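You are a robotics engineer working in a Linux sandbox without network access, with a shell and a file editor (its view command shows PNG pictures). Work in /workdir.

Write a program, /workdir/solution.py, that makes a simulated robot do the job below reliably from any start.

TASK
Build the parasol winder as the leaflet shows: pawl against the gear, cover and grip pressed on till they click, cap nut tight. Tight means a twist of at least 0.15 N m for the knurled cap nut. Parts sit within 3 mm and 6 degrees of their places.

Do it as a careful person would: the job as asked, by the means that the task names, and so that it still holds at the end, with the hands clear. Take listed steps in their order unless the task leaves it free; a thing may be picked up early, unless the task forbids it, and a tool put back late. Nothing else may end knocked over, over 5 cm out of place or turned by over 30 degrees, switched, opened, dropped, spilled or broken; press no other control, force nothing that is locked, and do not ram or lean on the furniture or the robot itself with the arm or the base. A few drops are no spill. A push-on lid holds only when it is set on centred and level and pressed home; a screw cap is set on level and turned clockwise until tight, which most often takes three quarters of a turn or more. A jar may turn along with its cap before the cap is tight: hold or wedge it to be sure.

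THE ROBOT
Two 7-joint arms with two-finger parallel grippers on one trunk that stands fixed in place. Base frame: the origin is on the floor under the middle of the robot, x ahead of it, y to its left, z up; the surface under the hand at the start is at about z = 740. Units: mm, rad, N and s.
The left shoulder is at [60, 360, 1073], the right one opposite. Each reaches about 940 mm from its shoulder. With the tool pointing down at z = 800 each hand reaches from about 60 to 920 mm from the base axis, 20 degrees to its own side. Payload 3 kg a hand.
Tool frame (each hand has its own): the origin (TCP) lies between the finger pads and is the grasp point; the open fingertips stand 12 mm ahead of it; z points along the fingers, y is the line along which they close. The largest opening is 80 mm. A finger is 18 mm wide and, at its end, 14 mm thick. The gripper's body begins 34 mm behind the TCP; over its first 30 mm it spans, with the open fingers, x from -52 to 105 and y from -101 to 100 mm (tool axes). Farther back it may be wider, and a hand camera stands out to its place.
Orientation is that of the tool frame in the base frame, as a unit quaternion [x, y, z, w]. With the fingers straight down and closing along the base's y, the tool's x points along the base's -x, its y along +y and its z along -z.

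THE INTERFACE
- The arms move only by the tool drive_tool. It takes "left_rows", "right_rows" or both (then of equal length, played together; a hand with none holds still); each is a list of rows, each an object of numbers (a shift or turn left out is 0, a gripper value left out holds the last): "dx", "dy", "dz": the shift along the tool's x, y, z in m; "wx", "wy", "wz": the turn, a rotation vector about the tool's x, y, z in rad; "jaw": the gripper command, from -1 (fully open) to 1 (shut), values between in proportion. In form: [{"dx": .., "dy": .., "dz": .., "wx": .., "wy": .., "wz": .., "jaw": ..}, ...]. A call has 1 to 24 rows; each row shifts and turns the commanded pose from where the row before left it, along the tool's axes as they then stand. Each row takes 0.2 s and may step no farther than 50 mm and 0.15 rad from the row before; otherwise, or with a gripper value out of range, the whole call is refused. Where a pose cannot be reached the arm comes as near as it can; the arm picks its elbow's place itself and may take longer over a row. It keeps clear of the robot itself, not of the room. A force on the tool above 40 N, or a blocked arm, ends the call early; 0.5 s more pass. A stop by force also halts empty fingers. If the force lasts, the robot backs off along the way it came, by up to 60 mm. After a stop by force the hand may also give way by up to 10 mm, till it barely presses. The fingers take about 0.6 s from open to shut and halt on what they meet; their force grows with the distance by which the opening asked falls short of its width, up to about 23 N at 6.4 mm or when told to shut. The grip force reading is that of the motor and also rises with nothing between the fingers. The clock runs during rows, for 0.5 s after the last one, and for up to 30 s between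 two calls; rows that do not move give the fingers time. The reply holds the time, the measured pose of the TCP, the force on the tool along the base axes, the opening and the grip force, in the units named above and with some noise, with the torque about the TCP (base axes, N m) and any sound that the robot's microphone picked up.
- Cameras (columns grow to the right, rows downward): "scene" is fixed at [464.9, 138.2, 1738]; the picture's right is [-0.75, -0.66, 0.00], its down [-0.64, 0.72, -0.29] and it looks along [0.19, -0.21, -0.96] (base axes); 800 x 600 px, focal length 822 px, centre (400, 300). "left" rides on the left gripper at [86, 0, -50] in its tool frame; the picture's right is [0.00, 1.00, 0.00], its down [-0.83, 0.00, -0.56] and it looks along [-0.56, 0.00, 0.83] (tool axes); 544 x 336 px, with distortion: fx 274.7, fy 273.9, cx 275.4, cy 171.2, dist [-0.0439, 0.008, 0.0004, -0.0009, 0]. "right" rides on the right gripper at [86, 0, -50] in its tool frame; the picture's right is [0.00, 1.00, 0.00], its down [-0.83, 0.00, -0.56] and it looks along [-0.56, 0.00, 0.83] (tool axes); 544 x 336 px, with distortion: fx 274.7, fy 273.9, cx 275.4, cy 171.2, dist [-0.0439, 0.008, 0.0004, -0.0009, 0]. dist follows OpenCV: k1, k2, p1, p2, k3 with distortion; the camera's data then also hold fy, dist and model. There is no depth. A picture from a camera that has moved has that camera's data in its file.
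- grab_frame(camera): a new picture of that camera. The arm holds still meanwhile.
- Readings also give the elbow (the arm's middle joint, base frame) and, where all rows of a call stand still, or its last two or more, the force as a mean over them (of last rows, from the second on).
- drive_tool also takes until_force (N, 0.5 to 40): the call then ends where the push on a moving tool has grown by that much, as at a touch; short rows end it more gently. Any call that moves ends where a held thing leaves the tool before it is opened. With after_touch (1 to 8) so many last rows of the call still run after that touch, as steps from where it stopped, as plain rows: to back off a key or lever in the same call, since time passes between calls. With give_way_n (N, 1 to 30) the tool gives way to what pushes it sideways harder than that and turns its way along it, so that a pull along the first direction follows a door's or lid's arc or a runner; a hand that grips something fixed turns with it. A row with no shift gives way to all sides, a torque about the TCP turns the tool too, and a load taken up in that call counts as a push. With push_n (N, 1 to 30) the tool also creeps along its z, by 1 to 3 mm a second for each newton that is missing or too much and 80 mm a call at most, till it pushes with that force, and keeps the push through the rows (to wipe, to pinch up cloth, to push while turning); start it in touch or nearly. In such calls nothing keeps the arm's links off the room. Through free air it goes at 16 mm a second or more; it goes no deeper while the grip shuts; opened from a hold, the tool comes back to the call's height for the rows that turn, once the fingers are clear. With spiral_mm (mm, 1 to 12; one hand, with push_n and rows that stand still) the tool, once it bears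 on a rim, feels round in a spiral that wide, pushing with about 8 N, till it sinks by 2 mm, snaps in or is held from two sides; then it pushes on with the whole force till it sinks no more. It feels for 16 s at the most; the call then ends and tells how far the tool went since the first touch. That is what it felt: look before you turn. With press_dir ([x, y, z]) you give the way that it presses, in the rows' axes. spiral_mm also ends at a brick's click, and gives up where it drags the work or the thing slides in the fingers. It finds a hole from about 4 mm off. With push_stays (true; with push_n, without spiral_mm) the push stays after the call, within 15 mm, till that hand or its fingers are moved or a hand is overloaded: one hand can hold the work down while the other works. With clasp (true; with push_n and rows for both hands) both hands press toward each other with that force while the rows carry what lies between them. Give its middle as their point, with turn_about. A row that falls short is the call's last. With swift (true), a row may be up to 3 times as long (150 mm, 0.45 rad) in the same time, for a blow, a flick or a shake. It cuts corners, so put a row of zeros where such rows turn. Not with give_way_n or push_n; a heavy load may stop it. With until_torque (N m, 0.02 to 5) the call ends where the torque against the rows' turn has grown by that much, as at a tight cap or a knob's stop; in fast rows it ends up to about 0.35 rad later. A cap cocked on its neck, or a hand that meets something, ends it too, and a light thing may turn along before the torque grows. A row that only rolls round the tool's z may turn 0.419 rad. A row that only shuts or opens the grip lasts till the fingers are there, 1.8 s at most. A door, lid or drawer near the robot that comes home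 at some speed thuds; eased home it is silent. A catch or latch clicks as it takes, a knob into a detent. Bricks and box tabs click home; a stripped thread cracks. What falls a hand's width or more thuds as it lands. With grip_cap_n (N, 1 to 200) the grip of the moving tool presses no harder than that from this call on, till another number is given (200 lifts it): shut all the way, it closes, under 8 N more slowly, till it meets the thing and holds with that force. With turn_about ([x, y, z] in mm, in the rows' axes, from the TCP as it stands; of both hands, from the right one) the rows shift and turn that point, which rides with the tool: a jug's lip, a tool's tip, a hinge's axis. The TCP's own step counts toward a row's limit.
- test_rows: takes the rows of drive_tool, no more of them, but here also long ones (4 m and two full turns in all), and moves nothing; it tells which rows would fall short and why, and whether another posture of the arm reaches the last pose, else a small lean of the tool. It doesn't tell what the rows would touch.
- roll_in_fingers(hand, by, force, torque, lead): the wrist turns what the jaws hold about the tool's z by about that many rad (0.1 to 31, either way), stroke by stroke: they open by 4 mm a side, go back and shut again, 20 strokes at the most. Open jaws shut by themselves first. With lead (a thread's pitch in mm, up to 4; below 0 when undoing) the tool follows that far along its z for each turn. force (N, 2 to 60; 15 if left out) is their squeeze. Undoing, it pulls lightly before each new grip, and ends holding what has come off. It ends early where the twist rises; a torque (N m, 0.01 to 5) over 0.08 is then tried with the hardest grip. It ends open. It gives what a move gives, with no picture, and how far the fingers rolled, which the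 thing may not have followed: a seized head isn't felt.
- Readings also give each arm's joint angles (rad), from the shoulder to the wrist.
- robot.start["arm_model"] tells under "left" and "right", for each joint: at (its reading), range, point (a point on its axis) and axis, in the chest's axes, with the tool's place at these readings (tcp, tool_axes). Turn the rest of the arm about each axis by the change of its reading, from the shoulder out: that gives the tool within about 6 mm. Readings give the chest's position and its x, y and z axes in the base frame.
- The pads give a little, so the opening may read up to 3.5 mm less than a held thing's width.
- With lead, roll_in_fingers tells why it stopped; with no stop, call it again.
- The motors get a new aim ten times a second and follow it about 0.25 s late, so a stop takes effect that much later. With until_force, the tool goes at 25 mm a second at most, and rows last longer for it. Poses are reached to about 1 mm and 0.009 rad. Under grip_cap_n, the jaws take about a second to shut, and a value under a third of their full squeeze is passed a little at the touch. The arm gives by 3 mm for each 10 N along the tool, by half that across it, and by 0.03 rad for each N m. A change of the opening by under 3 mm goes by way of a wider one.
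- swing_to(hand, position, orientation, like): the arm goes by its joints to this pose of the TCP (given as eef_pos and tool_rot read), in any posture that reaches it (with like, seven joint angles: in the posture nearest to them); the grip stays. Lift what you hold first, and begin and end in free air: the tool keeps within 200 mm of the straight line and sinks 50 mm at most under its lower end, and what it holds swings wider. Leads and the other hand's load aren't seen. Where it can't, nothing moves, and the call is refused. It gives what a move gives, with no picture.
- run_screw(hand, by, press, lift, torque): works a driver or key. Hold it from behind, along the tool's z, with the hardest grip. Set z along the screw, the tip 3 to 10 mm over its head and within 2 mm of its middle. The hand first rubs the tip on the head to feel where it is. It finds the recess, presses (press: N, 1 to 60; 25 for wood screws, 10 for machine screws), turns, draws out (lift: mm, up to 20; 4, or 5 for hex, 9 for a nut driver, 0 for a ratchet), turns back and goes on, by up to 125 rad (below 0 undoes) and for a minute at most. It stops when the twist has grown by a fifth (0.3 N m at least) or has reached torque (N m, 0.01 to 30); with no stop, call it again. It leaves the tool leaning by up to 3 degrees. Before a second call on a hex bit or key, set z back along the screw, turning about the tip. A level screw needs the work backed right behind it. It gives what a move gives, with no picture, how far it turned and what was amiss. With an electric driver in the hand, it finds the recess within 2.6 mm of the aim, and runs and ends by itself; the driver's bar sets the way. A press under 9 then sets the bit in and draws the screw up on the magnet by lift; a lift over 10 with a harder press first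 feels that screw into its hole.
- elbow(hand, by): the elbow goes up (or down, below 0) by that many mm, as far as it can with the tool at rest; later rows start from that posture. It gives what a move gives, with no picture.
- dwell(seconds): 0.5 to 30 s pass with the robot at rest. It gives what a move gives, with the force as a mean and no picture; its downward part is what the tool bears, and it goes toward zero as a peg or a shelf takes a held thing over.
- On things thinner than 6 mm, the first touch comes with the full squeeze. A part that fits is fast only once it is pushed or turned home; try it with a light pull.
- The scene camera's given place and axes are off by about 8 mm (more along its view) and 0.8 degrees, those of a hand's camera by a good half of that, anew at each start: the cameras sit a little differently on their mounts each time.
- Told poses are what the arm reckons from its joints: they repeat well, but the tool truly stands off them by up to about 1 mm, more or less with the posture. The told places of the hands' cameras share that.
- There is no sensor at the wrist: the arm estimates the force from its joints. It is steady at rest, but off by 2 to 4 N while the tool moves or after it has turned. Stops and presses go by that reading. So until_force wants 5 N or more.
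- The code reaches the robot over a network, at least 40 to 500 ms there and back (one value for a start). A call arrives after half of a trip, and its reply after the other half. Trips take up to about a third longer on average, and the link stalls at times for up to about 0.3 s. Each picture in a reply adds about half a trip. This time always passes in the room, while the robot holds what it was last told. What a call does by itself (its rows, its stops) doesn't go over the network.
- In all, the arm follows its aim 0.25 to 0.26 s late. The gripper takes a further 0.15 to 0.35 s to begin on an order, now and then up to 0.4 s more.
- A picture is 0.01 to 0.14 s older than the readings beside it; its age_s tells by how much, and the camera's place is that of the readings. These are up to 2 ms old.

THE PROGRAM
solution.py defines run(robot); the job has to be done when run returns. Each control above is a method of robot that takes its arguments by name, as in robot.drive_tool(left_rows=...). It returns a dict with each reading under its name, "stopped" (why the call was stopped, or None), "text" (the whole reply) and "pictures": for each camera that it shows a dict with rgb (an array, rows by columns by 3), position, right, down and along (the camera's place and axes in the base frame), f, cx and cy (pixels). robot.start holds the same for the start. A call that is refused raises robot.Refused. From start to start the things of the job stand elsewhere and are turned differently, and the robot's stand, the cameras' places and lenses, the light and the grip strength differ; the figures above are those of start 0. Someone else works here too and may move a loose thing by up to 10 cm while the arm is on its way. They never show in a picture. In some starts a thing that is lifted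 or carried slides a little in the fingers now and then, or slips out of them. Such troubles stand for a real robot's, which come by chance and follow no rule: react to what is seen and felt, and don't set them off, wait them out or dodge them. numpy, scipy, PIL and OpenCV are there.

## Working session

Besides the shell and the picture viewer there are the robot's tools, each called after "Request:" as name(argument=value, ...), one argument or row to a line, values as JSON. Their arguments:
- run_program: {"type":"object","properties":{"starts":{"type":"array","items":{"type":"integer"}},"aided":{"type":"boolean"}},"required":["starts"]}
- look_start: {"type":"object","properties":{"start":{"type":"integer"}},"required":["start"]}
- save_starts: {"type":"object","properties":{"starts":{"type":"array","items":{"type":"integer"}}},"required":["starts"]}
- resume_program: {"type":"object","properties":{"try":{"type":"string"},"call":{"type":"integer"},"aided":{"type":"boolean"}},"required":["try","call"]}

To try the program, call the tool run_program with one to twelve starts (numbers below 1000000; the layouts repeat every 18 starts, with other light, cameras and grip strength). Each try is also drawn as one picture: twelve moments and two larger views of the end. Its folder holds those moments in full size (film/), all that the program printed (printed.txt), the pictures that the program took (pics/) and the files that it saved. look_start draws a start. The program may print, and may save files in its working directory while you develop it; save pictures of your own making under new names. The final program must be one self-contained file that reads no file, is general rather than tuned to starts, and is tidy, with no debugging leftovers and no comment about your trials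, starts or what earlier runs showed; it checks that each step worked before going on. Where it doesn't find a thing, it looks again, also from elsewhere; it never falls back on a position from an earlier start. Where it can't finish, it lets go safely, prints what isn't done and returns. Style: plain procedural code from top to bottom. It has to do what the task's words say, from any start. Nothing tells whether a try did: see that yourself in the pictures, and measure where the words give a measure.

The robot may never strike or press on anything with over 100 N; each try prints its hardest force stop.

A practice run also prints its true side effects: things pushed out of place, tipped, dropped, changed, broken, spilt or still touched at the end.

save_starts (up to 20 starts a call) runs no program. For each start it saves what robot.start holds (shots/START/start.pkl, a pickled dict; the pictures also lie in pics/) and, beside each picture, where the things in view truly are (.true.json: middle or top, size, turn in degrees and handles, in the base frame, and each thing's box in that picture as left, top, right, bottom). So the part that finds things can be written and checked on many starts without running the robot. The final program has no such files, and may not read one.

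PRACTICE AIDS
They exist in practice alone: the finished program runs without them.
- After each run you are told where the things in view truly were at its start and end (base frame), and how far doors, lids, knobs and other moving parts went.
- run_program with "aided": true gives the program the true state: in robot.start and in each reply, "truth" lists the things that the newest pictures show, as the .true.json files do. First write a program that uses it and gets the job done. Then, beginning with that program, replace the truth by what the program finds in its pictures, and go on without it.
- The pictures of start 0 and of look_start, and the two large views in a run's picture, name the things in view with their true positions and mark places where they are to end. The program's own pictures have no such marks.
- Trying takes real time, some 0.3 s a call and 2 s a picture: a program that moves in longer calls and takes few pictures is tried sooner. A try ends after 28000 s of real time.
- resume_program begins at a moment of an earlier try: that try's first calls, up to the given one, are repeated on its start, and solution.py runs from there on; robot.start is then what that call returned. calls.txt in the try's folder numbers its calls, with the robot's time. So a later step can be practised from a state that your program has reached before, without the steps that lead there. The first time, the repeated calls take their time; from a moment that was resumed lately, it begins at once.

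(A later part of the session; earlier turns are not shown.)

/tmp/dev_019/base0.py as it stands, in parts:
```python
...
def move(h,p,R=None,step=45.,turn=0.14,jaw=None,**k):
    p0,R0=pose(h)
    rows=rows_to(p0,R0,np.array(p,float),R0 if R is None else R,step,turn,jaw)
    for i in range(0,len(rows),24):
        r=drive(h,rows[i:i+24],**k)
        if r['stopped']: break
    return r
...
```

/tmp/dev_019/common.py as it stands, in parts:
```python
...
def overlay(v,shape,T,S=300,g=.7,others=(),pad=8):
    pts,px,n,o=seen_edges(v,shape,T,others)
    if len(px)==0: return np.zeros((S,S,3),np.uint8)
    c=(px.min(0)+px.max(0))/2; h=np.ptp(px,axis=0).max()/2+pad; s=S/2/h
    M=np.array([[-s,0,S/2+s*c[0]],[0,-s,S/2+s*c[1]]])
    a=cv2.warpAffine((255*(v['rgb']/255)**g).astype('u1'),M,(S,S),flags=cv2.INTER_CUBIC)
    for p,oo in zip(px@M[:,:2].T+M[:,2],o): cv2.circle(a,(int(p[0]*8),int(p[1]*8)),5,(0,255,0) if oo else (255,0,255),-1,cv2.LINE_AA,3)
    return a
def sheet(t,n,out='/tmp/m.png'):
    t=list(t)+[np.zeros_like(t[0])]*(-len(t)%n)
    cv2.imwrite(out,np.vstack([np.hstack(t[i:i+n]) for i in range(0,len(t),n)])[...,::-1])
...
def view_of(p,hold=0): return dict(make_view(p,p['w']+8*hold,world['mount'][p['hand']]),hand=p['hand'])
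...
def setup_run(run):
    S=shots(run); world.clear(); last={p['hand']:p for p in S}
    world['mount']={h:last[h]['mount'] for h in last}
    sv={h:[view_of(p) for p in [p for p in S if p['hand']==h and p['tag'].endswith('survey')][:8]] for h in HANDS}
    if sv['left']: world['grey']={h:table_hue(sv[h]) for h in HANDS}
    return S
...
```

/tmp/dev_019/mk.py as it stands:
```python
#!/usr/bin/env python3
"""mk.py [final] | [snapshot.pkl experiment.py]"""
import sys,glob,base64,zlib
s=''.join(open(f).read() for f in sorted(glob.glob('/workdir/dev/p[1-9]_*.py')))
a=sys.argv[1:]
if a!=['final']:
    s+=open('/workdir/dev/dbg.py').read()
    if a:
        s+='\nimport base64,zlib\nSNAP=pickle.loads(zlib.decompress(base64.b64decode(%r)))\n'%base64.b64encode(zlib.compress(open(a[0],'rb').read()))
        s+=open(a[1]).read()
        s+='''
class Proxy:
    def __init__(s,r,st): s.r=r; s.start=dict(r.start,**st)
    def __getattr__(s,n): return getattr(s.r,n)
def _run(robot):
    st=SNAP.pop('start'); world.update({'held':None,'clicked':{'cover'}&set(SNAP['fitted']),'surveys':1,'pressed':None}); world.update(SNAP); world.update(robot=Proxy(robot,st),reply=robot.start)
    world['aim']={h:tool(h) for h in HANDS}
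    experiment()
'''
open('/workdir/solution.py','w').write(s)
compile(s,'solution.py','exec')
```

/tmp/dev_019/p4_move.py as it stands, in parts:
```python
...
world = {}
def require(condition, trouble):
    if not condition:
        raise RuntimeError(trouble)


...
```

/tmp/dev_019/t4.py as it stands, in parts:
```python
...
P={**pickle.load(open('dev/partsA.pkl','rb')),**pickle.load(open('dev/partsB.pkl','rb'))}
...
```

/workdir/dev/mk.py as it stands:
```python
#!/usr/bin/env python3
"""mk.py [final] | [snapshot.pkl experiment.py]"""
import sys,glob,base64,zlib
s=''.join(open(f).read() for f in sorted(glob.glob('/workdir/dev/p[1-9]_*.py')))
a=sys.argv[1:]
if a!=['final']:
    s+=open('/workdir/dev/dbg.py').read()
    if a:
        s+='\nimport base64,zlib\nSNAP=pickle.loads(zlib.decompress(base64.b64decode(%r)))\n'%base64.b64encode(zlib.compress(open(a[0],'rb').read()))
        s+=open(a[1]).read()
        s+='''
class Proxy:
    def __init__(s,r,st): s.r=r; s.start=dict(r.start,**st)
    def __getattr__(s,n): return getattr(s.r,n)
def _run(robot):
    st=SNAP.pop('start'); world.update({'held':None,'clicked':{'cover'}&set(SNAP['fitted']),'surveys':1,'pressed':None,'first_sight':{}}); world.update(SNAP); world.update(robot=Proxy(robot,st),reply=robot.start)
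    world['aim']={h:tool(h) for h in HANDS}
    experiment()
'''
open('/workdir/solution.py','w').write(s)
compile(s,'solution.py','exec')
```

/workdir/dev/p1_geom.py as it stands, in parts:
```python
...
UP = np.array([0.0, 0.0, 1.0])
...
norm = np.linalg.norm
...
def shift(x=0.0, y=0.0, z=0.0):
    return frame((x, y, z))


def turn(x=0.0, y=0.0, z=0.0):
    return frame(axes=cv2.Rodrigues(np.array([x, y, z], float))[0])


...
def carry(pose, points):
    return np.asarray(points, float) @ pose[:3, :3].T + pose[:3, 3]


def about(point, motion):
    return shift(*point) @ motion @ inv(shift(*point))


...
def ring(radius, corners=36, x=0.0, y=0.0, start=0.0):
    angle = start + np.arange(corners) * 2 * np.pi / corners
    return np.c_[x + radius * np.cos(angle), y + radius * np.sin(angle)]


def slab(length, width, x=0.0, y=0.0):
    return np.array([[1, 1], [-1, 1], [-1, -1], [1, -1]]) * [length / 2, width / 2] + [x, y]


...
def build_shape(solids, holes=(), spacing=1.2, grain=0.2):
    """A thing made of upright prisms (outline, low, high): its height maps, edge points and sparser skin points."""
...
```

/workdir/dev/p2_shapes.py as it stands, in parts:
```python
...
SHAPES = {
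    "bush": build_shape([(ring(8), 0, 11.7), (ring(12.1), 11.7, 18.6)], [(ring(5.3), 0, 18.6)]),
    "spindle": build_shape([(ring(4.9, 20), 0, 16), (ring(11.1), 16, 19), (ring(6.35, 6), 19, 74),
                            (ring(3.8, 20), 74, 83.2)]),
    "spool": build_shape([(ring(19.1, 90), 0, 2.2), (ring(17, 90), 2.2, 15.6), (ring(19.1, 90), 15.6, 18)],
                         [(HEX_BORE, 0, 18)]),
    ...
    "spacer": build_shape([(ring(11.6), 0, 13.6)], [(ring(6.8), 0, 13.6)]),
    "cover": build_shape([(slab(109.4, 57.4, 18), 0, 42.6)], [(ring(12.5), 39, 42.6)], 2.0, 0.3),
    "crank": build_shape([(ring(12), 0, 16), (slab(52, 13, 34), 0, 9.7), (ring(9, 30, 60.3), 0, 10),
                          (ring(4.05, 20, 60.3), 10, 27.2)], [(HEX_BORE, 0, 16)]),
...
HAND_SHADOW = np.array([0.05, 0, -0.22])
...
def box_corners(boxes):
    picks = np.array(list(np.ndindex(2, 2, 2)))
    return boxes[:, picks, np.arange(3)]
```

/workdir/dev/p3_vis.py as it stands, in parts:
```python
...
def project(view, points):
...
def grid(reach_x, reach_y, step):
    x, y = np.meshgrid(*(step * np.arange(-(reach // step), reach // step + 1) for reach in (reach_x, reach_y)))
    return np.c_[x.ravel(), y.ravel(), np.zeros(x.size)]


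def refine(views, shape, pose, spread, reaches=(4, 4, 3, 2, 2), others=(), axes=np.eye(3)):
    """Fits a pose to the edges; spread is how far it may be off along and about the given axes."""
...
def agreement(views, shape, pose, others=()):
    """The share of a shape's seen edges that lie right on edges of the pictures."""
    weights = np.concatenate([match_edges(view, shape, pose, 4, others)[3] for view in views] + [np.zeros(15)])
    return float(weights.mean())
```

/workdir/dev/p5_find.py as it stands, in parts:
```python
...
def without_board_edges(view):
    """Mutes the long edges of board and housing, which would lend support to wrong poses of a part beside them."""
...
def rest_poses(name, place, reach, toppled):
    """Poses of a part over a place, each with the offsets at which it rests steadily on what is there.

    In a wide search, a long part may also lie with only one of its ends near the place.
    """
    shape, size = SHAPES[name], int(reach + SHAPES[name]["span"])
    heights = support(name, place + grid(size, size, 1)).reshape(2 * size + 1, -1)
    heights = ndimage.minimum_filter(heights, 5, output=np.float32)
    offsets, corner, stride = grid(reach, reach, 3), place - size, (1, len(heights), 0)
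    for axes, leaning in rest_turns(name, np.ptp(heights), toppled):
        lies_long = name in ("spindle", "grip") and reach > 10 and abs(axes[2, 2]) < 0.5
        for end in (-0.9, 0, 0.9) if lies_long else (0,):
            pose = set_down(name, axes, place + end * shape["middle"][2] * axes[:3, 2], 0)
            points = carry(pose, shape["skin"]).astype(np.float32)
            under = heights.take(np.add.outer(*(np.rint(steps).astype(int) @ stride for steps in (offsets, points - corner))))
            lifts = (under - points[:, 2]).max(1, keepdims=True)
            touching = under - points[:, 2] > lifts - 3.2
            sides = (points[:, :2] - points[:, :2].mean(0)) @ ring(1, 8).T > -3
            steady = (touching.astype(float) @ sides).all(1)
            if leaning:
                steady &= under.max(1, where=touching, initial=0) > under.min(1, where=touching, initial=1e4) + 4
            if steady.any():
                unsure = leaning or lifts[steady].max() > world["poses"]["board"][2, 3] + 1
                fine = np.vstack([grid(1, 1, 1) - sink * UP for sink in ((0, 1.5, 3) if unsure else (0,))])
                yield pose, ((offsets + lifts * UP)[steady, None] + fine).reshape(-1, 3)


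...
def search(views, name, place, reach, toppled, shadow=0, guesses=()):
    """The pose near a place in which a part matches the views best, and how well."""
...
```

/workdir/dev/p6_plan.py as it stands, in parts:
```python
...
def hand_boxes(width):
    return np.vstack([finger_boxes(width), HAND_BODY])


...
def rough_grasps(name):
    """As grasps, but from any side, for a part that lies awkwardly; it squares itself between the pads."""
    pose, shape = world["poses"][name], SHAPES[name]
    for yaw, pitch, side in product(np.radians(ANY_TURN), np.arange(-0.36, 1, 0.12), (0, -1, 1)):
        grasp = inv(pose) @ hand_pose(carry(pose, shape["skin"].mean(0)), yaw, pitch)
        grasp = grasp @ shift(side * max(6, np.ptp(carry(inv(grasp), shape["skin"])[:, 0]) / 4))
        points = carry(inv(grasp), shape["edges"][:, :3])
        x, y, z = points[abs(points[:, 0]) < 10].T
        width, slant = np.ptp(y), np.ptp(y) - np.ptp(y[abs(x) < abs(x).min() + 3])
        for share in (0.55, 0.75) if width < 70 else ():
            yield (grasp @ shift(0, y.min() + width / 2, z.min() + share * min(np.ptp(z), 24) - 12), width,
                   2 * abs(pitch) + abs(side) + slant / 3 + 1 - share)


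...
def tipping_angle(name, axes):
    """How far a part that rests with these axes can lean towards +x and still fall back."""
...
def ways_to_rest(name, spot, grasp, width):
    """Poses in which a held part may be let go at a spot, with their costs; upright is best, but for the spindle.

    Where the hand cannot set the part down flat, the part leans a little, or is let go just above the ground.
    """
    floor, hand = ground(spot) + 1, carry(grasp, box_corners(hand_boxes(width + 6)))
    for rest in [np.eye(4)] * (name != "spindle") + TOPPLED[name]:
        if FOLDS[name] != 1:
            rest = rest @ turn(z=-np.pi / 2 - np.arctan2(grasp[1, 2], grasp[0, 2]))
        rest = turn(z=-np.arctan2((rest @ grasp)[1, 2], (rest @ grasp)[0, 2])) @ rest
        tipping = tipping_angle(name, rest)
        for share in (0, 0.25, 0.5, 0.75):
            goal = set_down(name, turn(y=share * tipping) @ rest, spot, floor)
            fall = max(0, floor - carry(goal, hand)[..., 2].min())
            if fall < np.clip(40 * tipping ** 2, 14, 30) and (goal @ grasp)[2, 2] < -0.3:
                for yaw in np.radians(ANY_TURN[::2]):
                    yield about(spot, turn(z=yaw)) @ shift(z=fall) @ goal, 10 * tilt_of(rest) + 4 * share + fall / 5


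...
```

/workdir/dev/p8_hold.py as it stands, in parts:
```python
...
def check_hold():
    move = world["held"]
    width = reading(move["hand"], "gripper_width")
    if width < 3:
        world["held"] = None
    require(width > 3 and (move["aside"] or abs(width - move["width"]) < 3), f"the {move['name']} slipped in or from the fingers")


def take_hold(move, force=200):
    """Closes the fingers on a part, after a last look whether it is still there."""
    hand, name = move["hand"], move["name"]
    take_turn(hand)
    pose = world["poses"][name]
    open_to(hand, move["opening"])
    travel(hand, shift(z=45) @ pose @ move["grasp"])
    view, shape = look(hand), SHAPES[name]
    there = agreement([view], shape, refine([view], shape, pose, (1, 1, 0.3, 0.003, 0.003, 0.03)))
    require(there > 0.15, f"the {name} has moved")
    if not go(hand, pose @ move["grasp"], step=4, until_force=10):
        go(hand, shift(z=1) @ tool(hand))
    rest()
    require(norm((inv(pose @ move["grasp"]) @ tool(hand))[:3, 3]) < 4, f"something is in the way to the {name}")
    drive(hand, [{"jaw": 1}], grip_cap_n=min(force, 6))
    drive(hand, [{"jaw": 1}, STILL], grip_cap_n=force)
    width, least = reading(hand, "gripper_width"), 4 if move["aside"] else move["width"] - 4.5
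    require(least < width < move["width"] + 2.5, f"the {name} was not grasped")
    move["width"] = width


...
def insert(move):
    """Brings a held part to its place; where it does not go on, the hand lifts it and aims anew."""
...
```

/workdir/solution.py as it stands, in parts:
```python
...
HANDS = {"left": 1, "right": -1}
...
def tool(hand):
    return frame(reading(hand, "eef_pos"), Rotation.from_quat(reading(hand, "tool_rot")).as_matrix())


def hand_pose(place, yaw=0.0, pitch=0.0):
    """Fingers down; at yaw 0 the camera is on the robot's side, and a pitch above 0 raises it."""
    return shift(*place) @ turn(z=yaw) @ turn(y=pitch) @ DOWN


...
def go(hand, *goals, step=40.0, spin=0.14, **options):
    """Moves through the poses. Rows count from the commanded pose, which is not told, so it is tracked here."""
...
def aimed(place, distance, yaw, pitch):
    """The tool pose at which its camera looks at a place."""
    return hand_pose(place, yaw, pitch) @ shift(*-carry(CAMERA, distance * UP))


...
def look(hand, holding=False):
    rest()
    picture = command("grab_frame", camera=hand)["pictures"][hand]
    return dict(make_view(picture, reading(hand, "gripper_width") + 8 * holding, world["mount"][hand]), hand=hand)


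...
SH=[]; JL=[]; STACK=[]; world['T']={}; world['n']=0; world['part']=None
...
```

```bash
cd /workdir; export OMP_NUM_THREADS=1 OPENBLAS_NUM_THREADS=1; cat > /tmp/e.py <<'E'
import sys; sys.path.insert(0,'dev'); from sub import *
sub('p6_plan.py','''        width, slant = np.ptp(y), np.ptp(y) - np.ptp(y[abs(x) < abs(x).min() + 3])
        for share in (0.55, 0.75) if width < 70 else ():
            yield (grasp @ shift(0, y.min() + width / 2, z.min() + share * min(np.ptp(z), 24) - 12), width,
                   2 * abs(pitch) + abs(side) + slant / 3 + 1 - share)
''','''        for depth in (3.8, *np.maximum(min(np.ptp(z), 24) * np.array([0.55, 0.75]), 4)):
            held = z < z.min() + depth
            width = np.ptp(y[held])
            taper = width - np.ptp(y[z < z.min() + depth - 2.5])
            slant = width - np.ptp(y[held & (abs(x) < abs(x[held]).min() + 3)])
            if width < 70 and taper < 1.5:
                yield (grasp @ shift(0, y[held].min() + width / 2, z.min() + depth - 12), width,
                       2 * abs(pitch) + abs(side) + slant / 3 + 12 / depth)
''')
sub('p8_hold.py','''    if width < 3:
''','''    if width < 0.8:
''','require(width > 3 and','require(width >= 0.8 and','4 if move["aside"] else','0.8 if move["aside"] else')
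E
python3 /tmp/e.py; (timeout 570 python3 dev/t12.py spindle,crank,pawl,cover,nut 1 24 > /tmp/o1 2>&1 & timeout 570 python3 dev/t14.py sl 019_start21 019_start18  > /tmp/o2 2>&1; wait); cat /tmp/o1 /tmp/o2
```

```text
spindle {'t96 100>100 fit': 10, 't96 100>90 fit': 1, 't96 R100>100 fit': 7, 't96 R100>90 fit': 3, 't96 aside R100>90 fit': 1, 't96 fit': 2} 62
crank {'t0 00>00 fit': 1, 't0 fit': 6, 't171 150>140f1x5 R50>00 fit': 1, 't171 150>150f1x5 R60>00 fit': 1, 't171 R150>150 R60>00 fit': 1, 't171 R60>00f1x5 fit': 1, 't90 10>00 fit': 2, 't90 20>00 fit': 1, 't90 30>00 fit': 2, 't90 40>40f3x5 fit': 1, 't90 90>90 10>00 fit': 4, 't90 90>90 30>00 fit': 1, 't90 R30>00 fit': 1, 't90 R50>50 fit': 1} 65
   2 ['t90', 'R100>90', 'R60>90', 'R60>90', 'R60>90', 'R60>90', 'R60>90'] [-36.5 -48.9  16.8] yaw 152.1 lean [27.9 62.1] x 661.0 18
     clear 4 margin 0.762562002720407 reach 2 2 leaf [ -0. 200. -10.] yaw 0.0 lean [  [('housing pole bush spindle spool gear', 253), ('housing pole spindle spool gear', 52), ('housing spindle spool gear', 21), ('housing pole spool gear', 15)]
   4 ['t0', 'aside', 'NONE'] [-12.4  50.1  16.1] yaw 103.3 lean [0. 0.] x 660.0 31
   5 ['t90', 'R60>90', 'R60>90', 'R60>90', 'R60>90', 'R60>90', 'R60>90'] [226.9 -12.    5. ] yaw 138.1 lean [41.9 48.1] x 648.0 14
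   15 ['t90', 'R90>90', 'R60>90', 'R60>90', 'R60>90', 'R60>90', 'R60>90'] [-133.8  176.9   -5.6] yaw -135.7 lean [-44.3  45.7] x 787.0 15
   9 ['t90', 'R90>90', 'R60>90', 'R60>90', 'R60>90', 'R60>90', 'R60>90'] [ 24.3 154.7   5. ] yaw -155.8 lean [-24.2  65.8] x 765.0 18
   8 ['t90', 'R60>90', 'R60>90', 'R60>90', 'R60>90', 'R60>90', 'R60>90'] [215.2 -81.3   5. ] yaw -150.7 lean [-29.3  60.7] x 579.0 17
pawl {'t0 R00>00 fit': 3, 't0 aside NONE': 1, 't0 aside R00>00 fit': 1, 't0 fit': 5, 't90 R100>90 R60>90 R60>90 R60>90 R60>90 R60>90': 1, 't90 R30>00 fit': 1, 't90 R40>00 fit': 2, 't90 R40>00f4x5 fit': 1, 't90 R50>00 fit': 1, 't90 R50>00f1x5 fit': 1, 't90 R50>00f6x5 fit': 1, 't90 R50>50f4x5 R00>00f1x5 fit': 1, 't90 R60>90 R60>90 R60>90 R60>90 R60>90 R60>90': 2, 't90 R90>90 R60>90 R60>90 R60>90 R60>90 R60>90': 2, 't90 aside R50>00 fit': 1} 166
cover {'t0 fit': 5, 't180 50>00 fit': 1, 't180 90>90 00>00 fit': 1, 't90 00>00 fit': 3, 't90 20>00 fit': 1, 't90 R30>00 fit': 1, 't90 R40>00 fit': 12} 139
     clear 6 margin -1.0 reach 0 0 leaf [  0. 200. -10.] yaw 0.0 lean [  [('housing pole bush spindle spool gear pawl spacer cover crank', 212), ('housing pole spindle spool gear pawl spacer cover crank', 49), ('housing pole pawl cover crank', 33), ('housing pole spool gear pawl spacer cover crank', 18)]
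   3 ['t180', 'NONE'] [40.9 45.3 18.7] yaw -55.3 lean [-0. -0.] x 655.0 28
nut {'t0 fit': 10, 't180 100>90 20>00 fit': 1, 't180 100>90f1x5 30>00 fit': 4, 't180 90>90 20>00 fit': 1, 't180 NONE': 1, 't90 00>00 fit': 1, 't90 20>00 fit': 1, 't90 30>00 fit': 1, 't90 50>00 fit': 1, 't90 50>00f5x5 fit': 1, 't90 90>90 20>00 fit': 1, 't90 R50>00f1x5 fit': 1} 55
019_start21 cove 0.21 (46s) spoo 0.08 ERR10/3 gear 0.04 ERR17/0 pawl 0.02 ERR11/0 cran 0.04 ERR264/0 (41s) nut 0.07 ERR152/0 bush 0.23 ERR6/32 spin 0.07 ERR208/0 grip 0.21 ERR425/42 spac 0.12 ERR60/34 | bush 0.07 ERR11/0 spin 0.06 ERR14/0 spoo 0.10 t28 ERR2/68 spoo 0.14 t28 ERR6/-8 gear 0.07 ERR10/0 gear 0.04 ERR13/0 pawl 0.01 ERR12/0 spac 0.04 ERR15/92 cove 0.05 ERR10/0 cran 0.01 ERR15/0 no-nut 0.00 no-nut 0.00 nut 0.07 ERR9/0 nut 0.05 ERR11/91 grip 0.11 ERR12/86 137
019_start18 cove 0.09 ERR171/0 (50s) spoo 0.10 ERR9/16 gear 0.17 ERR4/25 pawl 0.00 ERR16/0 cran 0.05 ERR220/0 (40s) nut 0.08 ERR171/0 bush 0.09 ERR426/-26 spin 0.08 ERR30/0 grip 0.16 ERR136/0 spac 0.12 ERR556/44 | bush 0.10 t71 ERR5/-0 bush 0.12 t71 ERR8/0 bush 0.10 t70 ERR7/0 bush 0.10 t70 ERR9/-1 bush 0.08 t70 ERR11/1 bush 0.08 t70 ERR6/-0 spin 0.36 ERR3/0 spoo 0.07 ERR13/89 gear 0.11 ERR7/0 gear 0.04 ERR12/0 gear 0.07 ERR13/0 pawl 0.01 ERR5/0 spac 0.04 ERR8/0 cove 0.04 ERR10/0 cran 0.02 ERR10/0 nut 0.08 ERR10/0 grip 0.08 ERR8/87 grip 0.14 ERR12/90 grip 0.14 ERR13/92 grip 0.08 t90 ERR3/-4 grip 0.08 t90 ERR11/-90 grip 0.06 t90 ERR12/-3 grip 0.07 t90 ERR5/-1 grip 0.08 t90 ERR17/-90 grip 0.16 t90 ERR4/-1 grip 0.05 t90 ERR18/-90 grip 0.08 t90 ERR15/7 grip 0.05 t90 ERR19/-90 grip 0.13 t90 ERR12/0 grip 0.06 t90 ERR19/-90 grip 0.14 t90 ERR10/-6 grip 0.04 t90 ERR17/0 grip 0.20 t90 ERR9/8 grip 0.05 t90 ERR17/0 grip 0.08 t90 ERR10/0 grip 0.07 t90 ERR19/-90 grip 0.17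 t90 ERR11/2 grip 0.05 t90 ERR16/-2 grip 0.11 t90 ERR11/3 153
```

```bash
cd /workdir; export OMP_NUM_THREADS=1 OPENBLAS_NUM_THREADS=1; cat > /tmp/e.py <<'E'
import sys; sys.path.insert(0,'dev'); from sub import *
sub('p6_plan.py','tipping = tipping_angle(name, rest)','tipping = min(tipping_angle(name, turn(z=aside) @ rest) for aside in (-0.6, -0.3, 0, 0.3, 0.6))')
sub('p5_find.py','''            if steady.any():
                unsure = leaning or lifts[steady].max() > world["poses"]["board"][2, 3] + 1
                fine = np.vstack([grid(1, 1, 1) - sink * UP for sink in ((0, 1.5, 3) if unsure else (0,))])
                yield pose, ((offsets + lifts * UP)[steady, None] + fine).reshape(-1, 3)
''','''            while steady.any():
                level = lifts[steady].min()
                group = steady & (lifts[:, 0] < level + 6)
                steady &= ~group
                unsure = leaning or level > world["poses"]["board"][2, 3] + 3
                fine = np.vstack([grid(1, 1, 1) - sink * UP for sink in ((0, 1.5, 3) if unsure else (0,))])
                yield shift(z=level) @ pose, ((offsets + (lifts - level) * UP)[group, None] + fine).reshape(-1, 3)
''')
E
python3 /tmp/e.py; (timeout 570 python3 dev/t12.py pawl,crank,gear,bush,grip,cover 1 24 > /tmp/o1 2>&1 & timeout 570 python3 dev/t14.py sl 019_start21 019_start18  > /tmp/o2 2>&1; wait); cat /tmp/o1 /tmp/o2
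```

```text
     clear 0 margin -9 reach 0 0 leaf [  0. 200. -10.] yaw 0.0 lean [  [('housing pole bush spindle spool gear', 244), ('housing pole spindle spool gear cover', 52), ('housing pole spindle spool gear', 22), ('housing pole bush spindle spool gear cover', 21)]
   8 ['t0', 'NONE'] [-27.   37.1  16.1] yaw -16.4 lean [0. 0.] x 697.0 27
pawl {'t0 00>00 fit': 1, 't0 NONE': 1, 't0 R00>00 fit': 4, 't0 aside R00>00 fit': 1, 't0 aside fit': 2, 't0 fit': 6, 't90 R40>00 fit': 2, 't90 R40>00f1x5 fit': 1, 't90 R40>00f3x5 fit': 2, 't90 R40>00f5x5 fit': 1, 't90 R90>90 R30>00f1x5 fit': 1, 't90 aside R90>90 R40>00 fit': 2} 93
     clear 6 margin 0.012787154569752879 reach 0 0 leaf [  0. 200. -10.] yaw 0.0 lean [  [('board leaflet ground', 157), ('board leaflet', 49), ('leaflet', 26), ('board leaflet grip ground', 3)]
   14 ['t90', 'NONE'] [113.3 174.   -0. ] yaw 164.7 lean [-15.3 -74.7] x 784.0 5
crank {'t0 10>00 fit': 1, 't0 fit': 5, 't171 140>140f4x5 R50>00f1x5 fit': 2, 't171 140>140f4x5 R50>00f2x5 fit': 1, 't171 170>170 140>100f5x5 30>00 fit': 1, 't171 R120>90 10>00 fit': 1, 't171 R140>100 30>00 fit': 1, 't171 R140>100 40>40 fit': 1, 't171 R140>140 R50>00 fit': 1, 't171 R140>140 R50>00f1x5 fit': 1, 't171 R140>140f1x5 R50>00f1x5 fit': 1, 't171 R50>00f3x5 fit': 1, 't90 30>00 fit': 2, 't90 40>40 fit': 1, 't90 90>90 30>00 fit': 1, 't90 NONE': 1, 't90 R40>00f1x5 fit': 1, 't90 R50>40 fit': 1} 97
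   8 ['t180', '180>180', '180>180', '180>180', '180>180', '180>180', '180>180'] [ 339.2 -101.9   -6.6] yaw 98.1 lean [0. 0.] x 558.0 5
   1 ['t180', '180>180', '180>180', '180>180', '180>180', '180>180', '180>180'] [ 11.5 180.7  -6.6] yaw 5.1 lean [ 0. -0.] x 791.0 4
   12 ['t180', '180>180', '180>180', '180>180', '180>180', '180>180', '180>180'] [255.8  42.    4. ] yaw 124.2 lean [0. 0.] x 652.0 4
   1 ['t180', '180>180', '180>180', '180>180', '180>180', '180>180', '180>180'] [  7.2 -77.8   4. ] yaw 52.9 lean [ 0. -0.] x 532.0 4
   9 ['t180', '180>180', '180>180', '180>180', '180>180', '180>180', '180>180'] [181.3 150.    4. ] yaw -129.0 lean [-0.  0.] x 760.0 4
   9 ['t180', '180>180', '180>180', '180>180', '180>180', '180>180', '180>180'] [ 181.  -269.1   -6.6] yaw 100.3 lean [0. 0.] x 341.0 5
   17 ['t180', '180>180', '180>180', '180>180', '180>180', '180>180', '180>180'] [44.  -4.9 63. ] yaw -108.0 lean [-0.  0.] x 605.0 5
   0 ['t180', '180>180', '180>180', '180>180', '180>180', '180>180', '180>180'] [ 40.8 151.3   4. ] yaw 115.6 lean [0. 0.] x 811.0 5
   7 ['t180', '180>180', '180>180', '180>180', '180>180', '180>180', '180>180'] [-53.7 151.8   4. ] yaw 138.0 lean [0. 0.] x 812.0 5
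gear {'t0 fit': 6, 't180 180>180 180>180 180>180 180>180 180>180 180>180': 9, 't90 20>00 fit': 4, 't90 40>00 fit': 2, 't90 60>00 fit': 3} 54
bush {'t0 fit': 7, 't180 100>70 00>00f1x5 fit': 1, 't180 100>70 fit': 1, 't180 110>70 fit': 3, 't180 110>70f4x5 00>00f1x5 fit': 1, 't180 110>70f5x5 fit': 1, 't70 00>00 fit': 1, 't70 10>00 fit': 1, 't70 20>00 fit': 1, 't70 30>00 fit': 1, 't70 30>00f2x5 fit': 1, 't70 R20>00 fit': 1, 't70 R70>70 fit': 3, 't70 fit': 1} 32
     clear 9 margin -1.0 reach 0 0 leaf [  0. 200. -10.] yaw 0.0 lean [  [('housing pole bush spindle spool gear pawl spacer cover crank nut', 149), ('housing pole spindle spool gear pawl spacer cover crank nut', 53), ('housing spindle spool gear pawl spacer cover crank nut', 14), ('housing pole pawl cover crank', 10)]
   5 ['t90', 'NONE'] [19.7 48.8 22. ] yaw -112.3 lean [-67.7  22.3] x 709.0 19
grip {'t0 00>00 fit': 1, 't0 fit': 6, 't180 110>90 00>00 fit': 6, 't180 110>90 10>00 fit': 1, 't180 90>90 00>00 fit': 1, 't180 90>90 10>00 fit': 2, 't90 00>00 fit': 4, 't90 NONE': 1, 't90 R90>90 00>00 fit': 2} 87
cover {'t0 fit': 3, 't180 50>00 fit': 1, 't180 50>00f1x5 fit': 1, 't90 00>00 fit': 8, 't90 20>00 fit': 2, 't90 30>00 fit': 1, 't90 R10>00 fit': 1, 't90 R40>00 fit': 6, 't90 R40>40 fit': 1} 105
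019_start21 cove 0.48 spoo 0.32 gear 0.25 pawl 0.35 cran 0.40 nut 0.32 bush 0.43 spin 0.31 grip 0.31 spac 0.45 | bush 0.64 spin 0.42 spoo 0.56 t28 spoo 0.48 t28 gear 0.44 gear 0.48 pawl 0.52 spac 0.52 cove 0.47 ERR1/180 cran 0.49 no-nut 0.01 no-nut 0.01 nut 0.50 nut 0.53 grip 0.50 65
019_start18 cove 0.39 spoo 0.44 gear 0.39 pawl 0.49 cran 0.50 nut 0.45 bush 0.22 ERR5/-71 spin 0.36 grip 0.54 spac 0.34 | bush 0.44 t71 ERR3/-5 bush 0.46 t71 bush 0.41 t70 bush 0.51 t70 bush 0.40 t70 ERR1/-3 bush 0.55 t70 spin 0.48 spoo 0.53 gear 0.44 gear 0.54 gear 0.54 pawl 0.50 spac 0.55 cove 0.41 ERR1/180 cran 0.56 nut 0.53 grip 0.54 grip 0.54 grip 0.60 grip 0.54 t90 ERR3/-0 grip 0.65 t90 grip 0.69 t90 grip 0.58 t90 grip 0.44 t90 ERR3/-4 grip 0.31 t90 grip 0.45 t90 grip 0.43 t90 grip 0.41 t90 grip 0.41 t90 grip 0.38 t90 ERR3/2 grip 0.33 t90 grip 0.46 t90 grip 0.39 t90 grip 0.38 t90 ERR3/2 grip 0.35 t90 grip 0.45 t90 ERR4/0 grip 0.34 t90 grip 0.41 t90 ERR3/5 grip 0.40 t90 70
```

```bash
cd /workdir; ls runs/019_start21/film | head -20; python3 -c "
from PIL import Image; import glob
for f in sorted(glob.glob('runs/019_start21/film/*'))[:2]: print(Image.open(f).size)
print(Image.open('runs/019_start21/film.png').size)"; ls runs/019_start21/pics | wc -l; grep -n "HAND_BODY" -r dev/old dev/*.py | head
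```

```text
00_0s.png
01_45s.png
02_91s.png
03_136s.png
04_245s.png
05_378s.png
06_577s.png
07_749s.png
08_923s.png
09_1078s.png
10_1327s.png
11_1551s.png
(640, 400)
(640, 400)
(1280, 1000)
300
dev/old/p6_plan.py:25:HAND_BODY = np.array([[(-24, -101, -110), (24, 101, -34)], [(-52, -55, -220), (55, 55, -42)],
dev/old/p6_plan.py:40:    boxes = np.vstack([finger_boxes(width), HAND_BODY])
dev/p6_plan.py:30:HAND_BODY = np.array([[(-24, -101, -110), (24, 101, -34)], [(-52, -55, -220), (55, 55, -42)],
dev/p6_plan.py:45:    return np.vstack([finger_boxes(width), HAND_BODY])
dev/why.py:2:    boxes = np.vstack([finger_boxes(width), HAND_BODY]); o=[]
```

View /workdir/runs/019_start21/film.png

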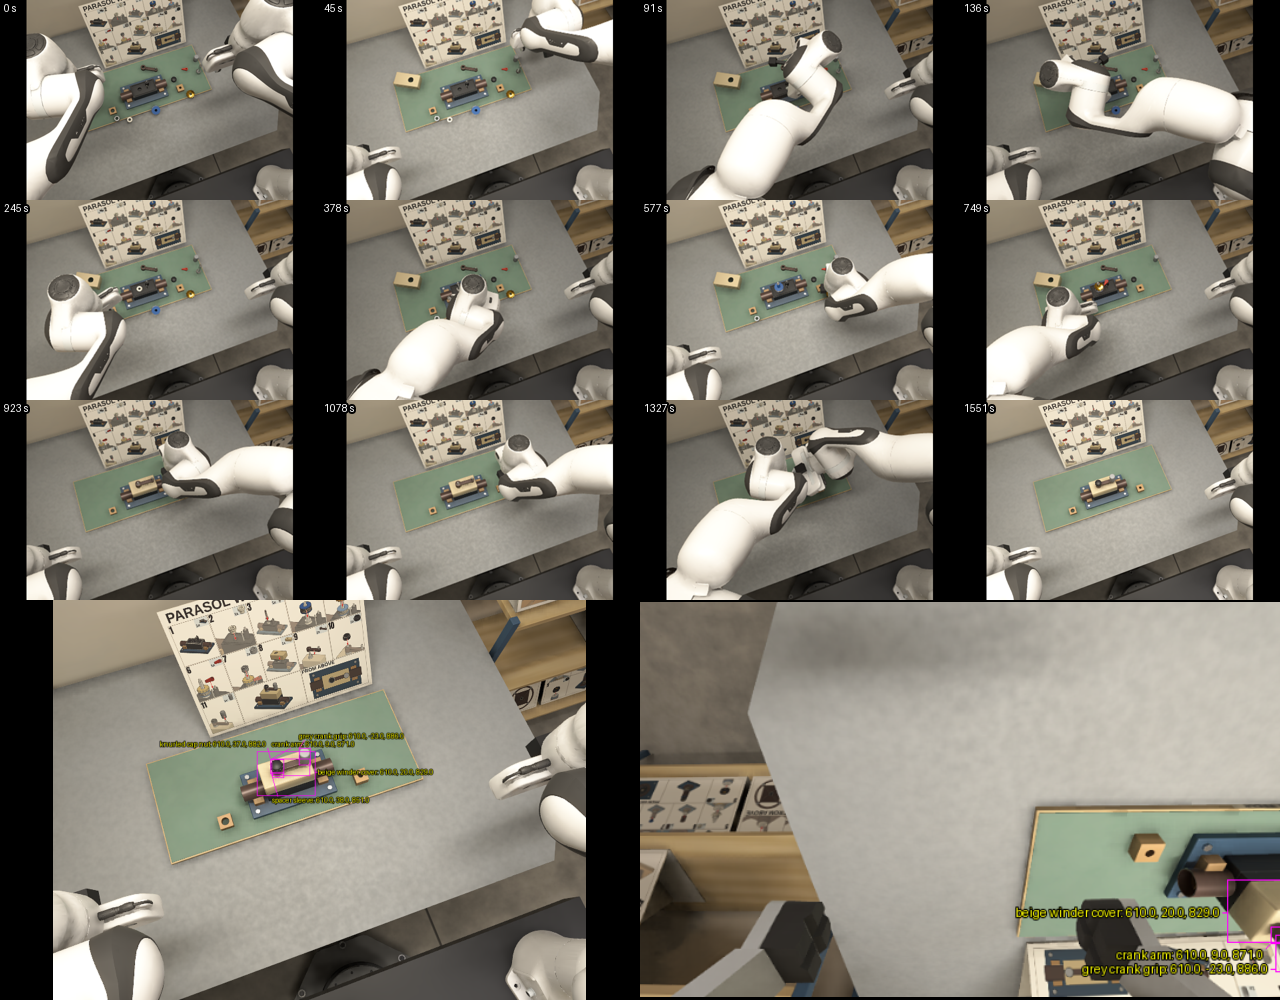

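```bash
cd /workdir; python3 dev/mk.py; cat >> solution.py <<'E'

def _run(robot):
    world.update(robot=robot, reply=robot.start, mount=dict.fromkeys(HANDS, np.eye(4)), housing={}, poses={}, fitted=[], clicked=set(), pressed=None, held=None, surveys=0)
    world["aim"] = {hand: tool(hand) for hand in HANDS}
    go('left',hand_pose((560,200,930)))
    go('right',aimed((560,200,985),300,np.pi/2,-0.9))
    for yaw in (0,-np.pi/4,-np.pi/2,-np.pi,np.pi/2):
        go('left',hand_pose((560,200,930),yaw)); look('right'); SH[-1]['left']=tool('left')
E
```

```text
(no output)
```

Request:
run_program(
  starts=[0],
  aided=true,
)

```text
start 0: the program ran to its end; ended at 31 s after 18 calls; force stops 0; side effects: none; picture: runs/020_start0/film.png
truly, at the start (base frame, mm): small white bush middle [522.0, 17.0, 750.0], turned -124.0 degrees; winder spindle middle [754.0, -345.0, 782.0], turned 22.0 degrees; cord spool middle [550.0, -54.0, 749.0], turned 117.0 degrees; brass ratchet gear middle [576.0, -304.0, 755.0], turned 22.0 degrees; spacer sleeve middle [697.0, 213.0, 758.0], turned -107.0 degrees; crank arm middle [804.0, -138.0, 765.0], turned 131.0 degrees; red pawl middle [680.0, -272.0, 755.0], turned 49.0 degrees; beige winder cover middle [802.0, 223.0, 772.0], turned -105.0 degrees; knurled cap nut middle [722.0, -191.0, 759.0], turned -134.0 degrees; grey crank grip middle [758.0, -280.0, 770.0], turned -2.0 degrees; winder housing middle [660.0, -30.0, 798.0], turned -90.0 degrees; winder job board middle [695.0, -30.0, 755.0], turned -90.0 degrees
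truly, at the end (base frame, mm): small white bush middle [522.0, 17.0, 750.0], turned -124.0 degrees; winder spindle middle [754.0, -345.0, 782.0], turned 22.0 degrees; cord spool middle [550.0, -54.0, 749.0], turned 117.0 degrees; spacer sleeve middle [697.0, 213.0, 758.0], turned -107.0 degrees; crank arm middle [804.0, -138.0, 765.0], turned 131.0 degrees; beige winder cover middle [802.0, 223.0, 772.0], turned -105.0 degrees; knurled cap nut middle [722.0, -191.0, 759.0], turned -134.0 degrees; grey crank grip middle [758.0, -280.0, 770.0], turned -2.0 degrees; winder housing middle [660.0, -30.0, 798.0], turned -90.0 degrees; winder job board middle [695.0, -30.0, 755.0], turned -90.0 degrees
```

```bash
cd /workdir; cat > /tmp/a.py <<'E'
exec(open('dev/common.py').read())
S=setup_run('020_start0'); t=[]
for p in [S[i] for i in (0,1,2,3)]:
    v=view_of(p); a=cv2.resize(p['rgb'],None,fx=3,fy=3,interpolation=cv2.INTER_CUBIC)
    for b in hand_boxes(80):
        c=project(v,carry(p['left'],box_corners(b[None])[0]))*3+1
        for i in range(8):
            for j in range(i):
                if bin(i^j).count('1')==1: cv2.line(a,tuple(c[i].astype(int).tolist()),tuple(c[j].astype(int).tolist()),(255,0,0),1,cv2.LINE_AA)
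    t.append(np.ascontiguousarray(a[::-1,::-1][100:800,450:1200]))
sheet(t,2)
E
python3 /tmp/a.py
```

```text
(no output)
```

View /tmp/m.png

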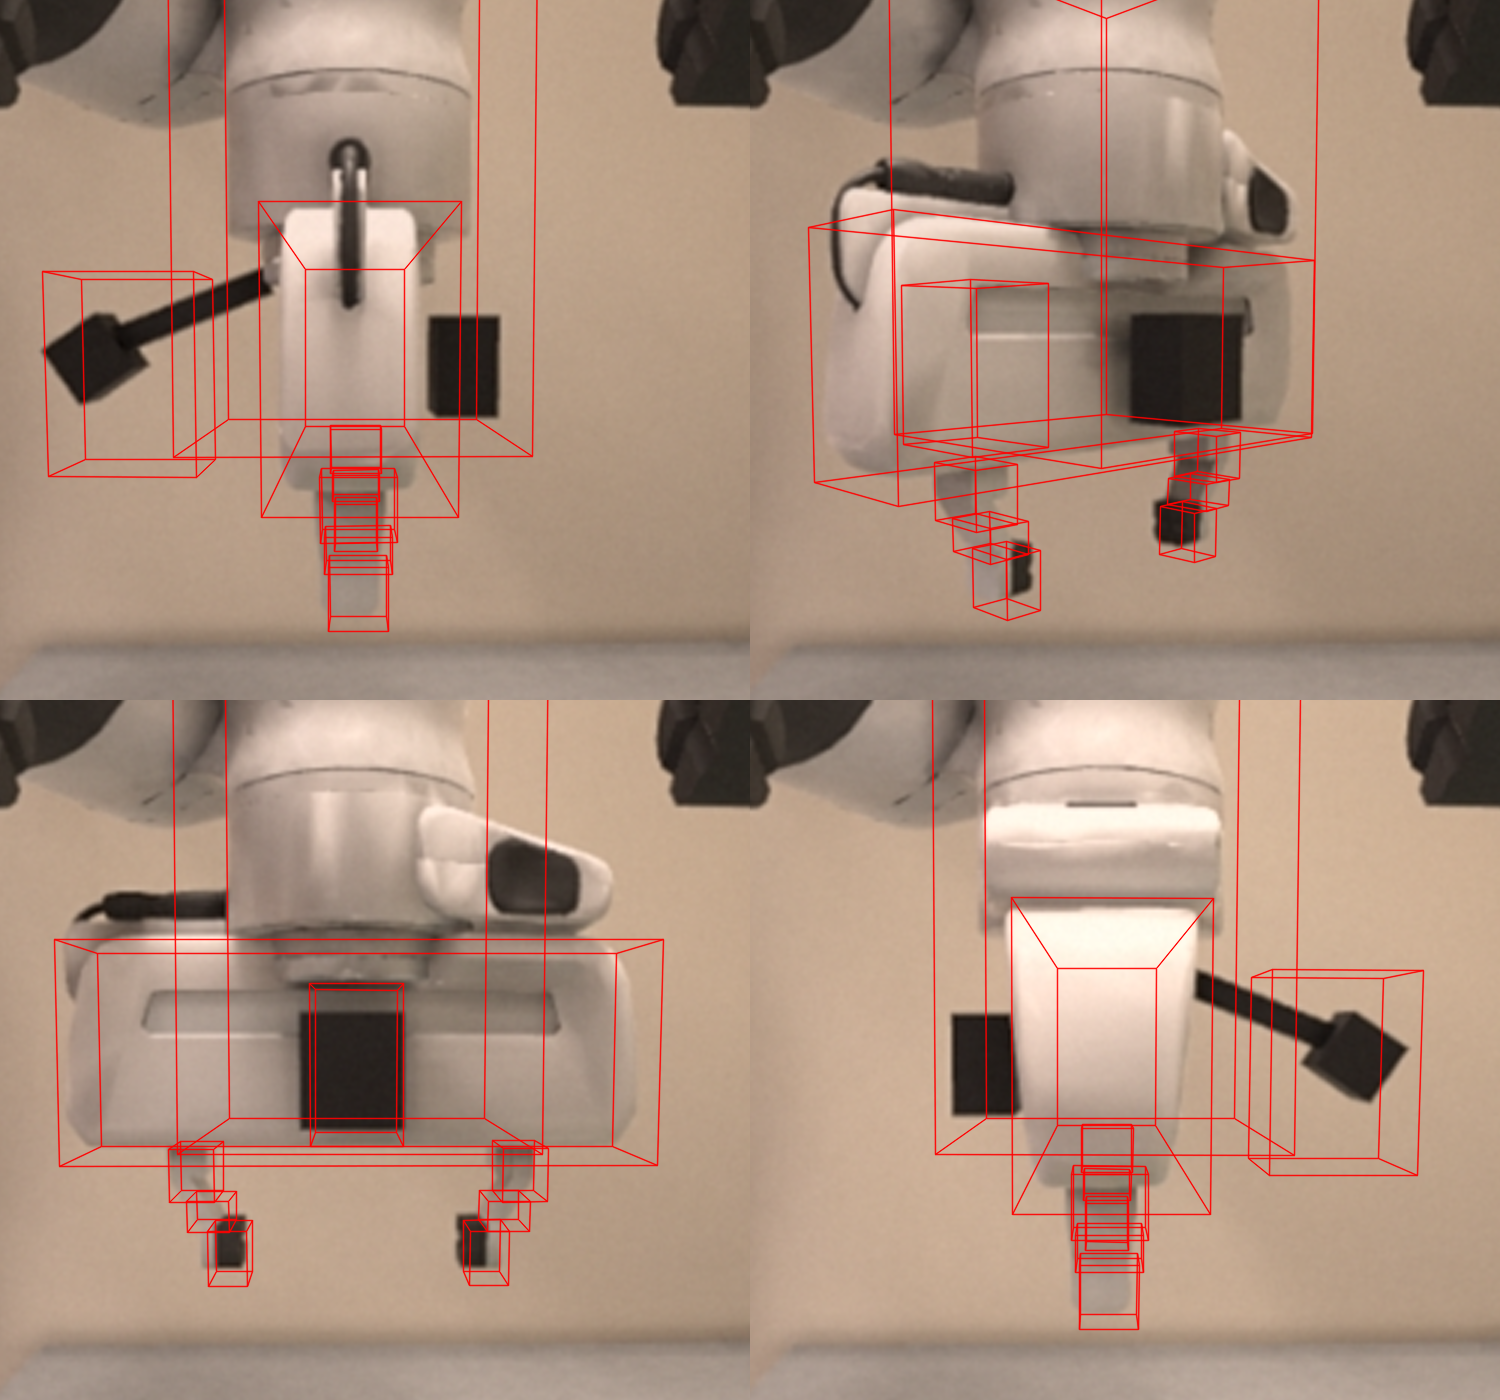

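```bash
cd /workdir; export OMP_NUM_THREADS=1 OPENBLAS_NUM_THREADS=1; cat > /tmp/e.py <<'E'
import sys; sys.path.insert(0,'dev'); from sub import *
sub('p6_plan.py','''HAND_BODY = np.array([[(-24, -101, -110), (24, 101, -34)], [(-52, -55, -220), (55, 55, -42)],
                      [(55, -20, -100), (106, 20, -30)]], float)
''','''# The hand behind its fingers as boxes: palm, back, wrist, the block on one side, the camera and its stalk on the other.
HAND_BODY = np.array([[(-22, -102, -60), (22, 102, -34)], [(-31, -104, -160), (31, 104, -60)],
                      [(-50, -50, -220), (50, 50, -98)], [(-55, -20, -98), (-22, 20, -42)],
                      [(68, -18, -86), (107, 18, -48)], [(22, -10, -98), (80, 10, -70)]], float)
''','np.clip(40 * tipping ** 2, 14, 30)','np.clip(40 * tipping ** 2, 18, 30)')
sub('p2_shapes.py','''"cover": build_shape([(slab(109.4, 57.4, 18), 0, 42.6)], [(ring(12.5), 39, 42.6)], 2.0, 0.3),''','''"cover": build_shape([(slab(109.4, 57.4, 18), 0, 42.6)],
                         [(slab(103, 51, 18), 0, 39), (ring(12.5), 39, 42.6)], 2.0, 0.3),''')
E
python3 /tmp/e.py; cat > /tmp/a.py <<'E'
exec(open('dev/common.py').read())
for r in sys.argv[1:]:
    S=setup_run(r)
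    for i in range(len(S)-1):
        if S[i]['tag'].endswith('locate') and S[i+1]['tag'].endswith('locate') and 'cover' in S[i]['poses']:
            g=S[i:i+2]; world['poses']=dict(g[0]['poses']); c=carry(world['poses']['cover'],SHAPES['cover']['middle'])
            if sum(norm(project(view_of(p),c[None])[0]-(275,171)) for p in g)>40: continue
            V=[without_board_edges(view_of(p)) for p in g]; s,P=search(V,'cover',c,9,False,HAND_SHADOW); sh=SHAPES['cover']; o=[]
            for A in (np.eye(4),turn(z=np.pi),turn(x=np.pi),turn(y=np.pi)):
                Q=refine(V,sh,P@about(sh['middle'],A),(3,3,1,.003,.003,.2)); o.append(agreement(V,sh,Q))
            print(r,round(s,2),np.array(o),flush=True); break
E
(timeout 570 python3 dev/t12.py gear,pawl,nut,grip,crank 1 24 > /tmp/o1 2>&1 & timeout 570 python3 /tmp/a.py 019_start{18,19,21,24,26,28,32,33,35} 017_start{20,23,29,31}  > /tmp/o2 2>&1; wait); cat /tmp/o1 /tmp/o2
```

```text
gear {'t0 fit': 6, 't180 180>180 90>90f4x5 20>00 fit': 1, 't180 90>90 20>00 fit': 1, 't180 90>90f4x5 20>00 fit': 9, 't90 20>00 fit': 2, 't90 40>00 fit': 1, 't90 R20>00 fit': 1, 't90 R60>00 fit': 3} 51
     clear 0 margin -9 reach 0 0 leaf [ -8.5 216.1 -10.3] yaw -2.0 lea [('leaflet cover', 80), ('leaflet cover ground', 75), ('board leaflet cover ground', 23), ('leaflet ground', 9)]
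   1 ['t90', 'NONE'] [-163.6  203.9   -5.6] yaw 178.2 lean [ 1.8 88.2] x 814.0 4
pawl {'t0 R00>00 fit': 6, 't0 aside R00>00 fit': 1, 't0 aside fit': 2, 't0 fit': 6, 't90 NONE': 1, 't90 R30>00f1x5 fit': 2, 't90 R40>00 fit': 2, 't90 R40>00f2x5 fit': 1, 't90 R40>00f4x5 fit': 1, 't90 R40>00f6x5 fit': 1, 't90 R50>00 fit': 1} 56
nut {'t0 fit': 6, 't180 100>90 20>00 fit': 1, 't180 100>90f1x5 20>00 fit': 1, 't180 100>90f1x5 30>00 fit': 3, 't180 100>90f2x5 20>00 fit': 1, 't180 50>00f5x5 fit': 1, 't180 90>90f1x5 20>00 fit': 1, 't180 90>90f3x5 20>00 fit': 1, 't90 20>00 fit': 3, 't90 30>00 fit': 1, 't90 50>00 fit': 2, 't90 R30>00 fit': 1, 't90 R50>00f2x5 fit': 1, 't90 R90>90 20>00 fit': 1} 45
grip {'t0 fit': 7, 't180 110>90 00>00 fit': 3, 't180 120>90 00>00 fit': 1, 't180 90>90 00>00 fit': 6, 't90 00>00 fit': 1, 't90 20>00 fit': 2, 't90 R10>00 fit': 1, 't90 R20>00f2x5 fit': 1, 't90 R90>90 10>00 fit': 1, 't90 R90>90 20>00 fit': 1} 103
crank {'t0 fit': 8, 't171 140>140f4x5 R50>00f4x5 fit': 1, 't90 00>00 fit': 4, 't90 30>00 fit': 1, 't90 40>00 fit': 2, 't90 40>00f4x5 fit': 4, 't90 40>40f1x5 fit': 1, 't90 R40>00 fit': 1, 't90 R40>00f5x5 fit': 1, 't90 R50>00 fit': 1} 41
019_start18 0.4 [0.41 0.34 0.24 0.24]
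019_start19 0.47 [0.48 0.39 0.25 0.25]
019_start21 0.42 [0.45 0.42 0.29 0.29]
019_start24 0.38 [0.4  0.43 0.27 0.28]
019_start26 0.38 [0.4  0.36 0.26 0.25]
019_start28 0.42 [0.43 0.37 0.26 0.26]
019_start32 0.39 [0.4  0.42 0.28 0.28]
019_start33 0.43 [0.45 0.4  0.28 0.28]
019_start35 0.43 [0.43 0.39 0.27 0.27]
017_start20 0.45 [0.46 0.41 0.26 0.25]
017_start23 0.03 [0.08 0.08 0.06 0.06]
017_start29 0.4 [0.45 0.41 0.3  0.29]
017_start31 0.42 [0.44 0.39 0.28 0.28]
```

```bash
cd /workdir; export OMP_NUM_THREADS=1 OPENBLAS_NUM_THREADS=1; cat > /tmp/a.py <<'E'
exec(open('dev/common.py').read())
old=build_shape([(slab(109.4, 57.4, 18), 0, 42.6)], [(ring(12.5), 39, 42.6)], 2.0, 0.3); t=[]
for r in sys.argv[1:]:
    S=setup_run(r)
    for i in range(len(S)-1):
        if S[i]['tag'].endswith('locate') and S[i+1]['tag'].endswith('locate') and 'cover' in S[i]['poses']:
            g=S[i:i+2]; world['poses']=dict(g[0]['poses']); c=carry(world['poses']['cover'],SHAPES['cover']['middle'])
            if sum(norm(project(view_of(p),c[None])[0]-(275,171)) for p in g)>40: continue
            V=[without_board_edges(view_of(p)) for p in g]; P=S[i+2]['poses']['cover']; o=[]
            for sh in (old,SHAPES['cover']):
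              for A in (np.eye(4),turn(z=np.pi)):
                Q=refine(V,sh,P@about(sh['middle'],A),(3,3,1,.003,.003,.2)); o.append(agreement(V,sh,Q))
              t+=[overlay(v,sh,P,340) for v in V]
            print(r,np.array(o),flush=True); break
sheet(t,4)
E
python3 /tmp/a.py 019_start{21,24,32}
```

```text
019_start21 [0.46 0.44 0.45 0.42]
019_start24 [0.45 0.43 0.43 0.4 ]
019_start32 [0.43 0.42 0.41 0.4 ]
```

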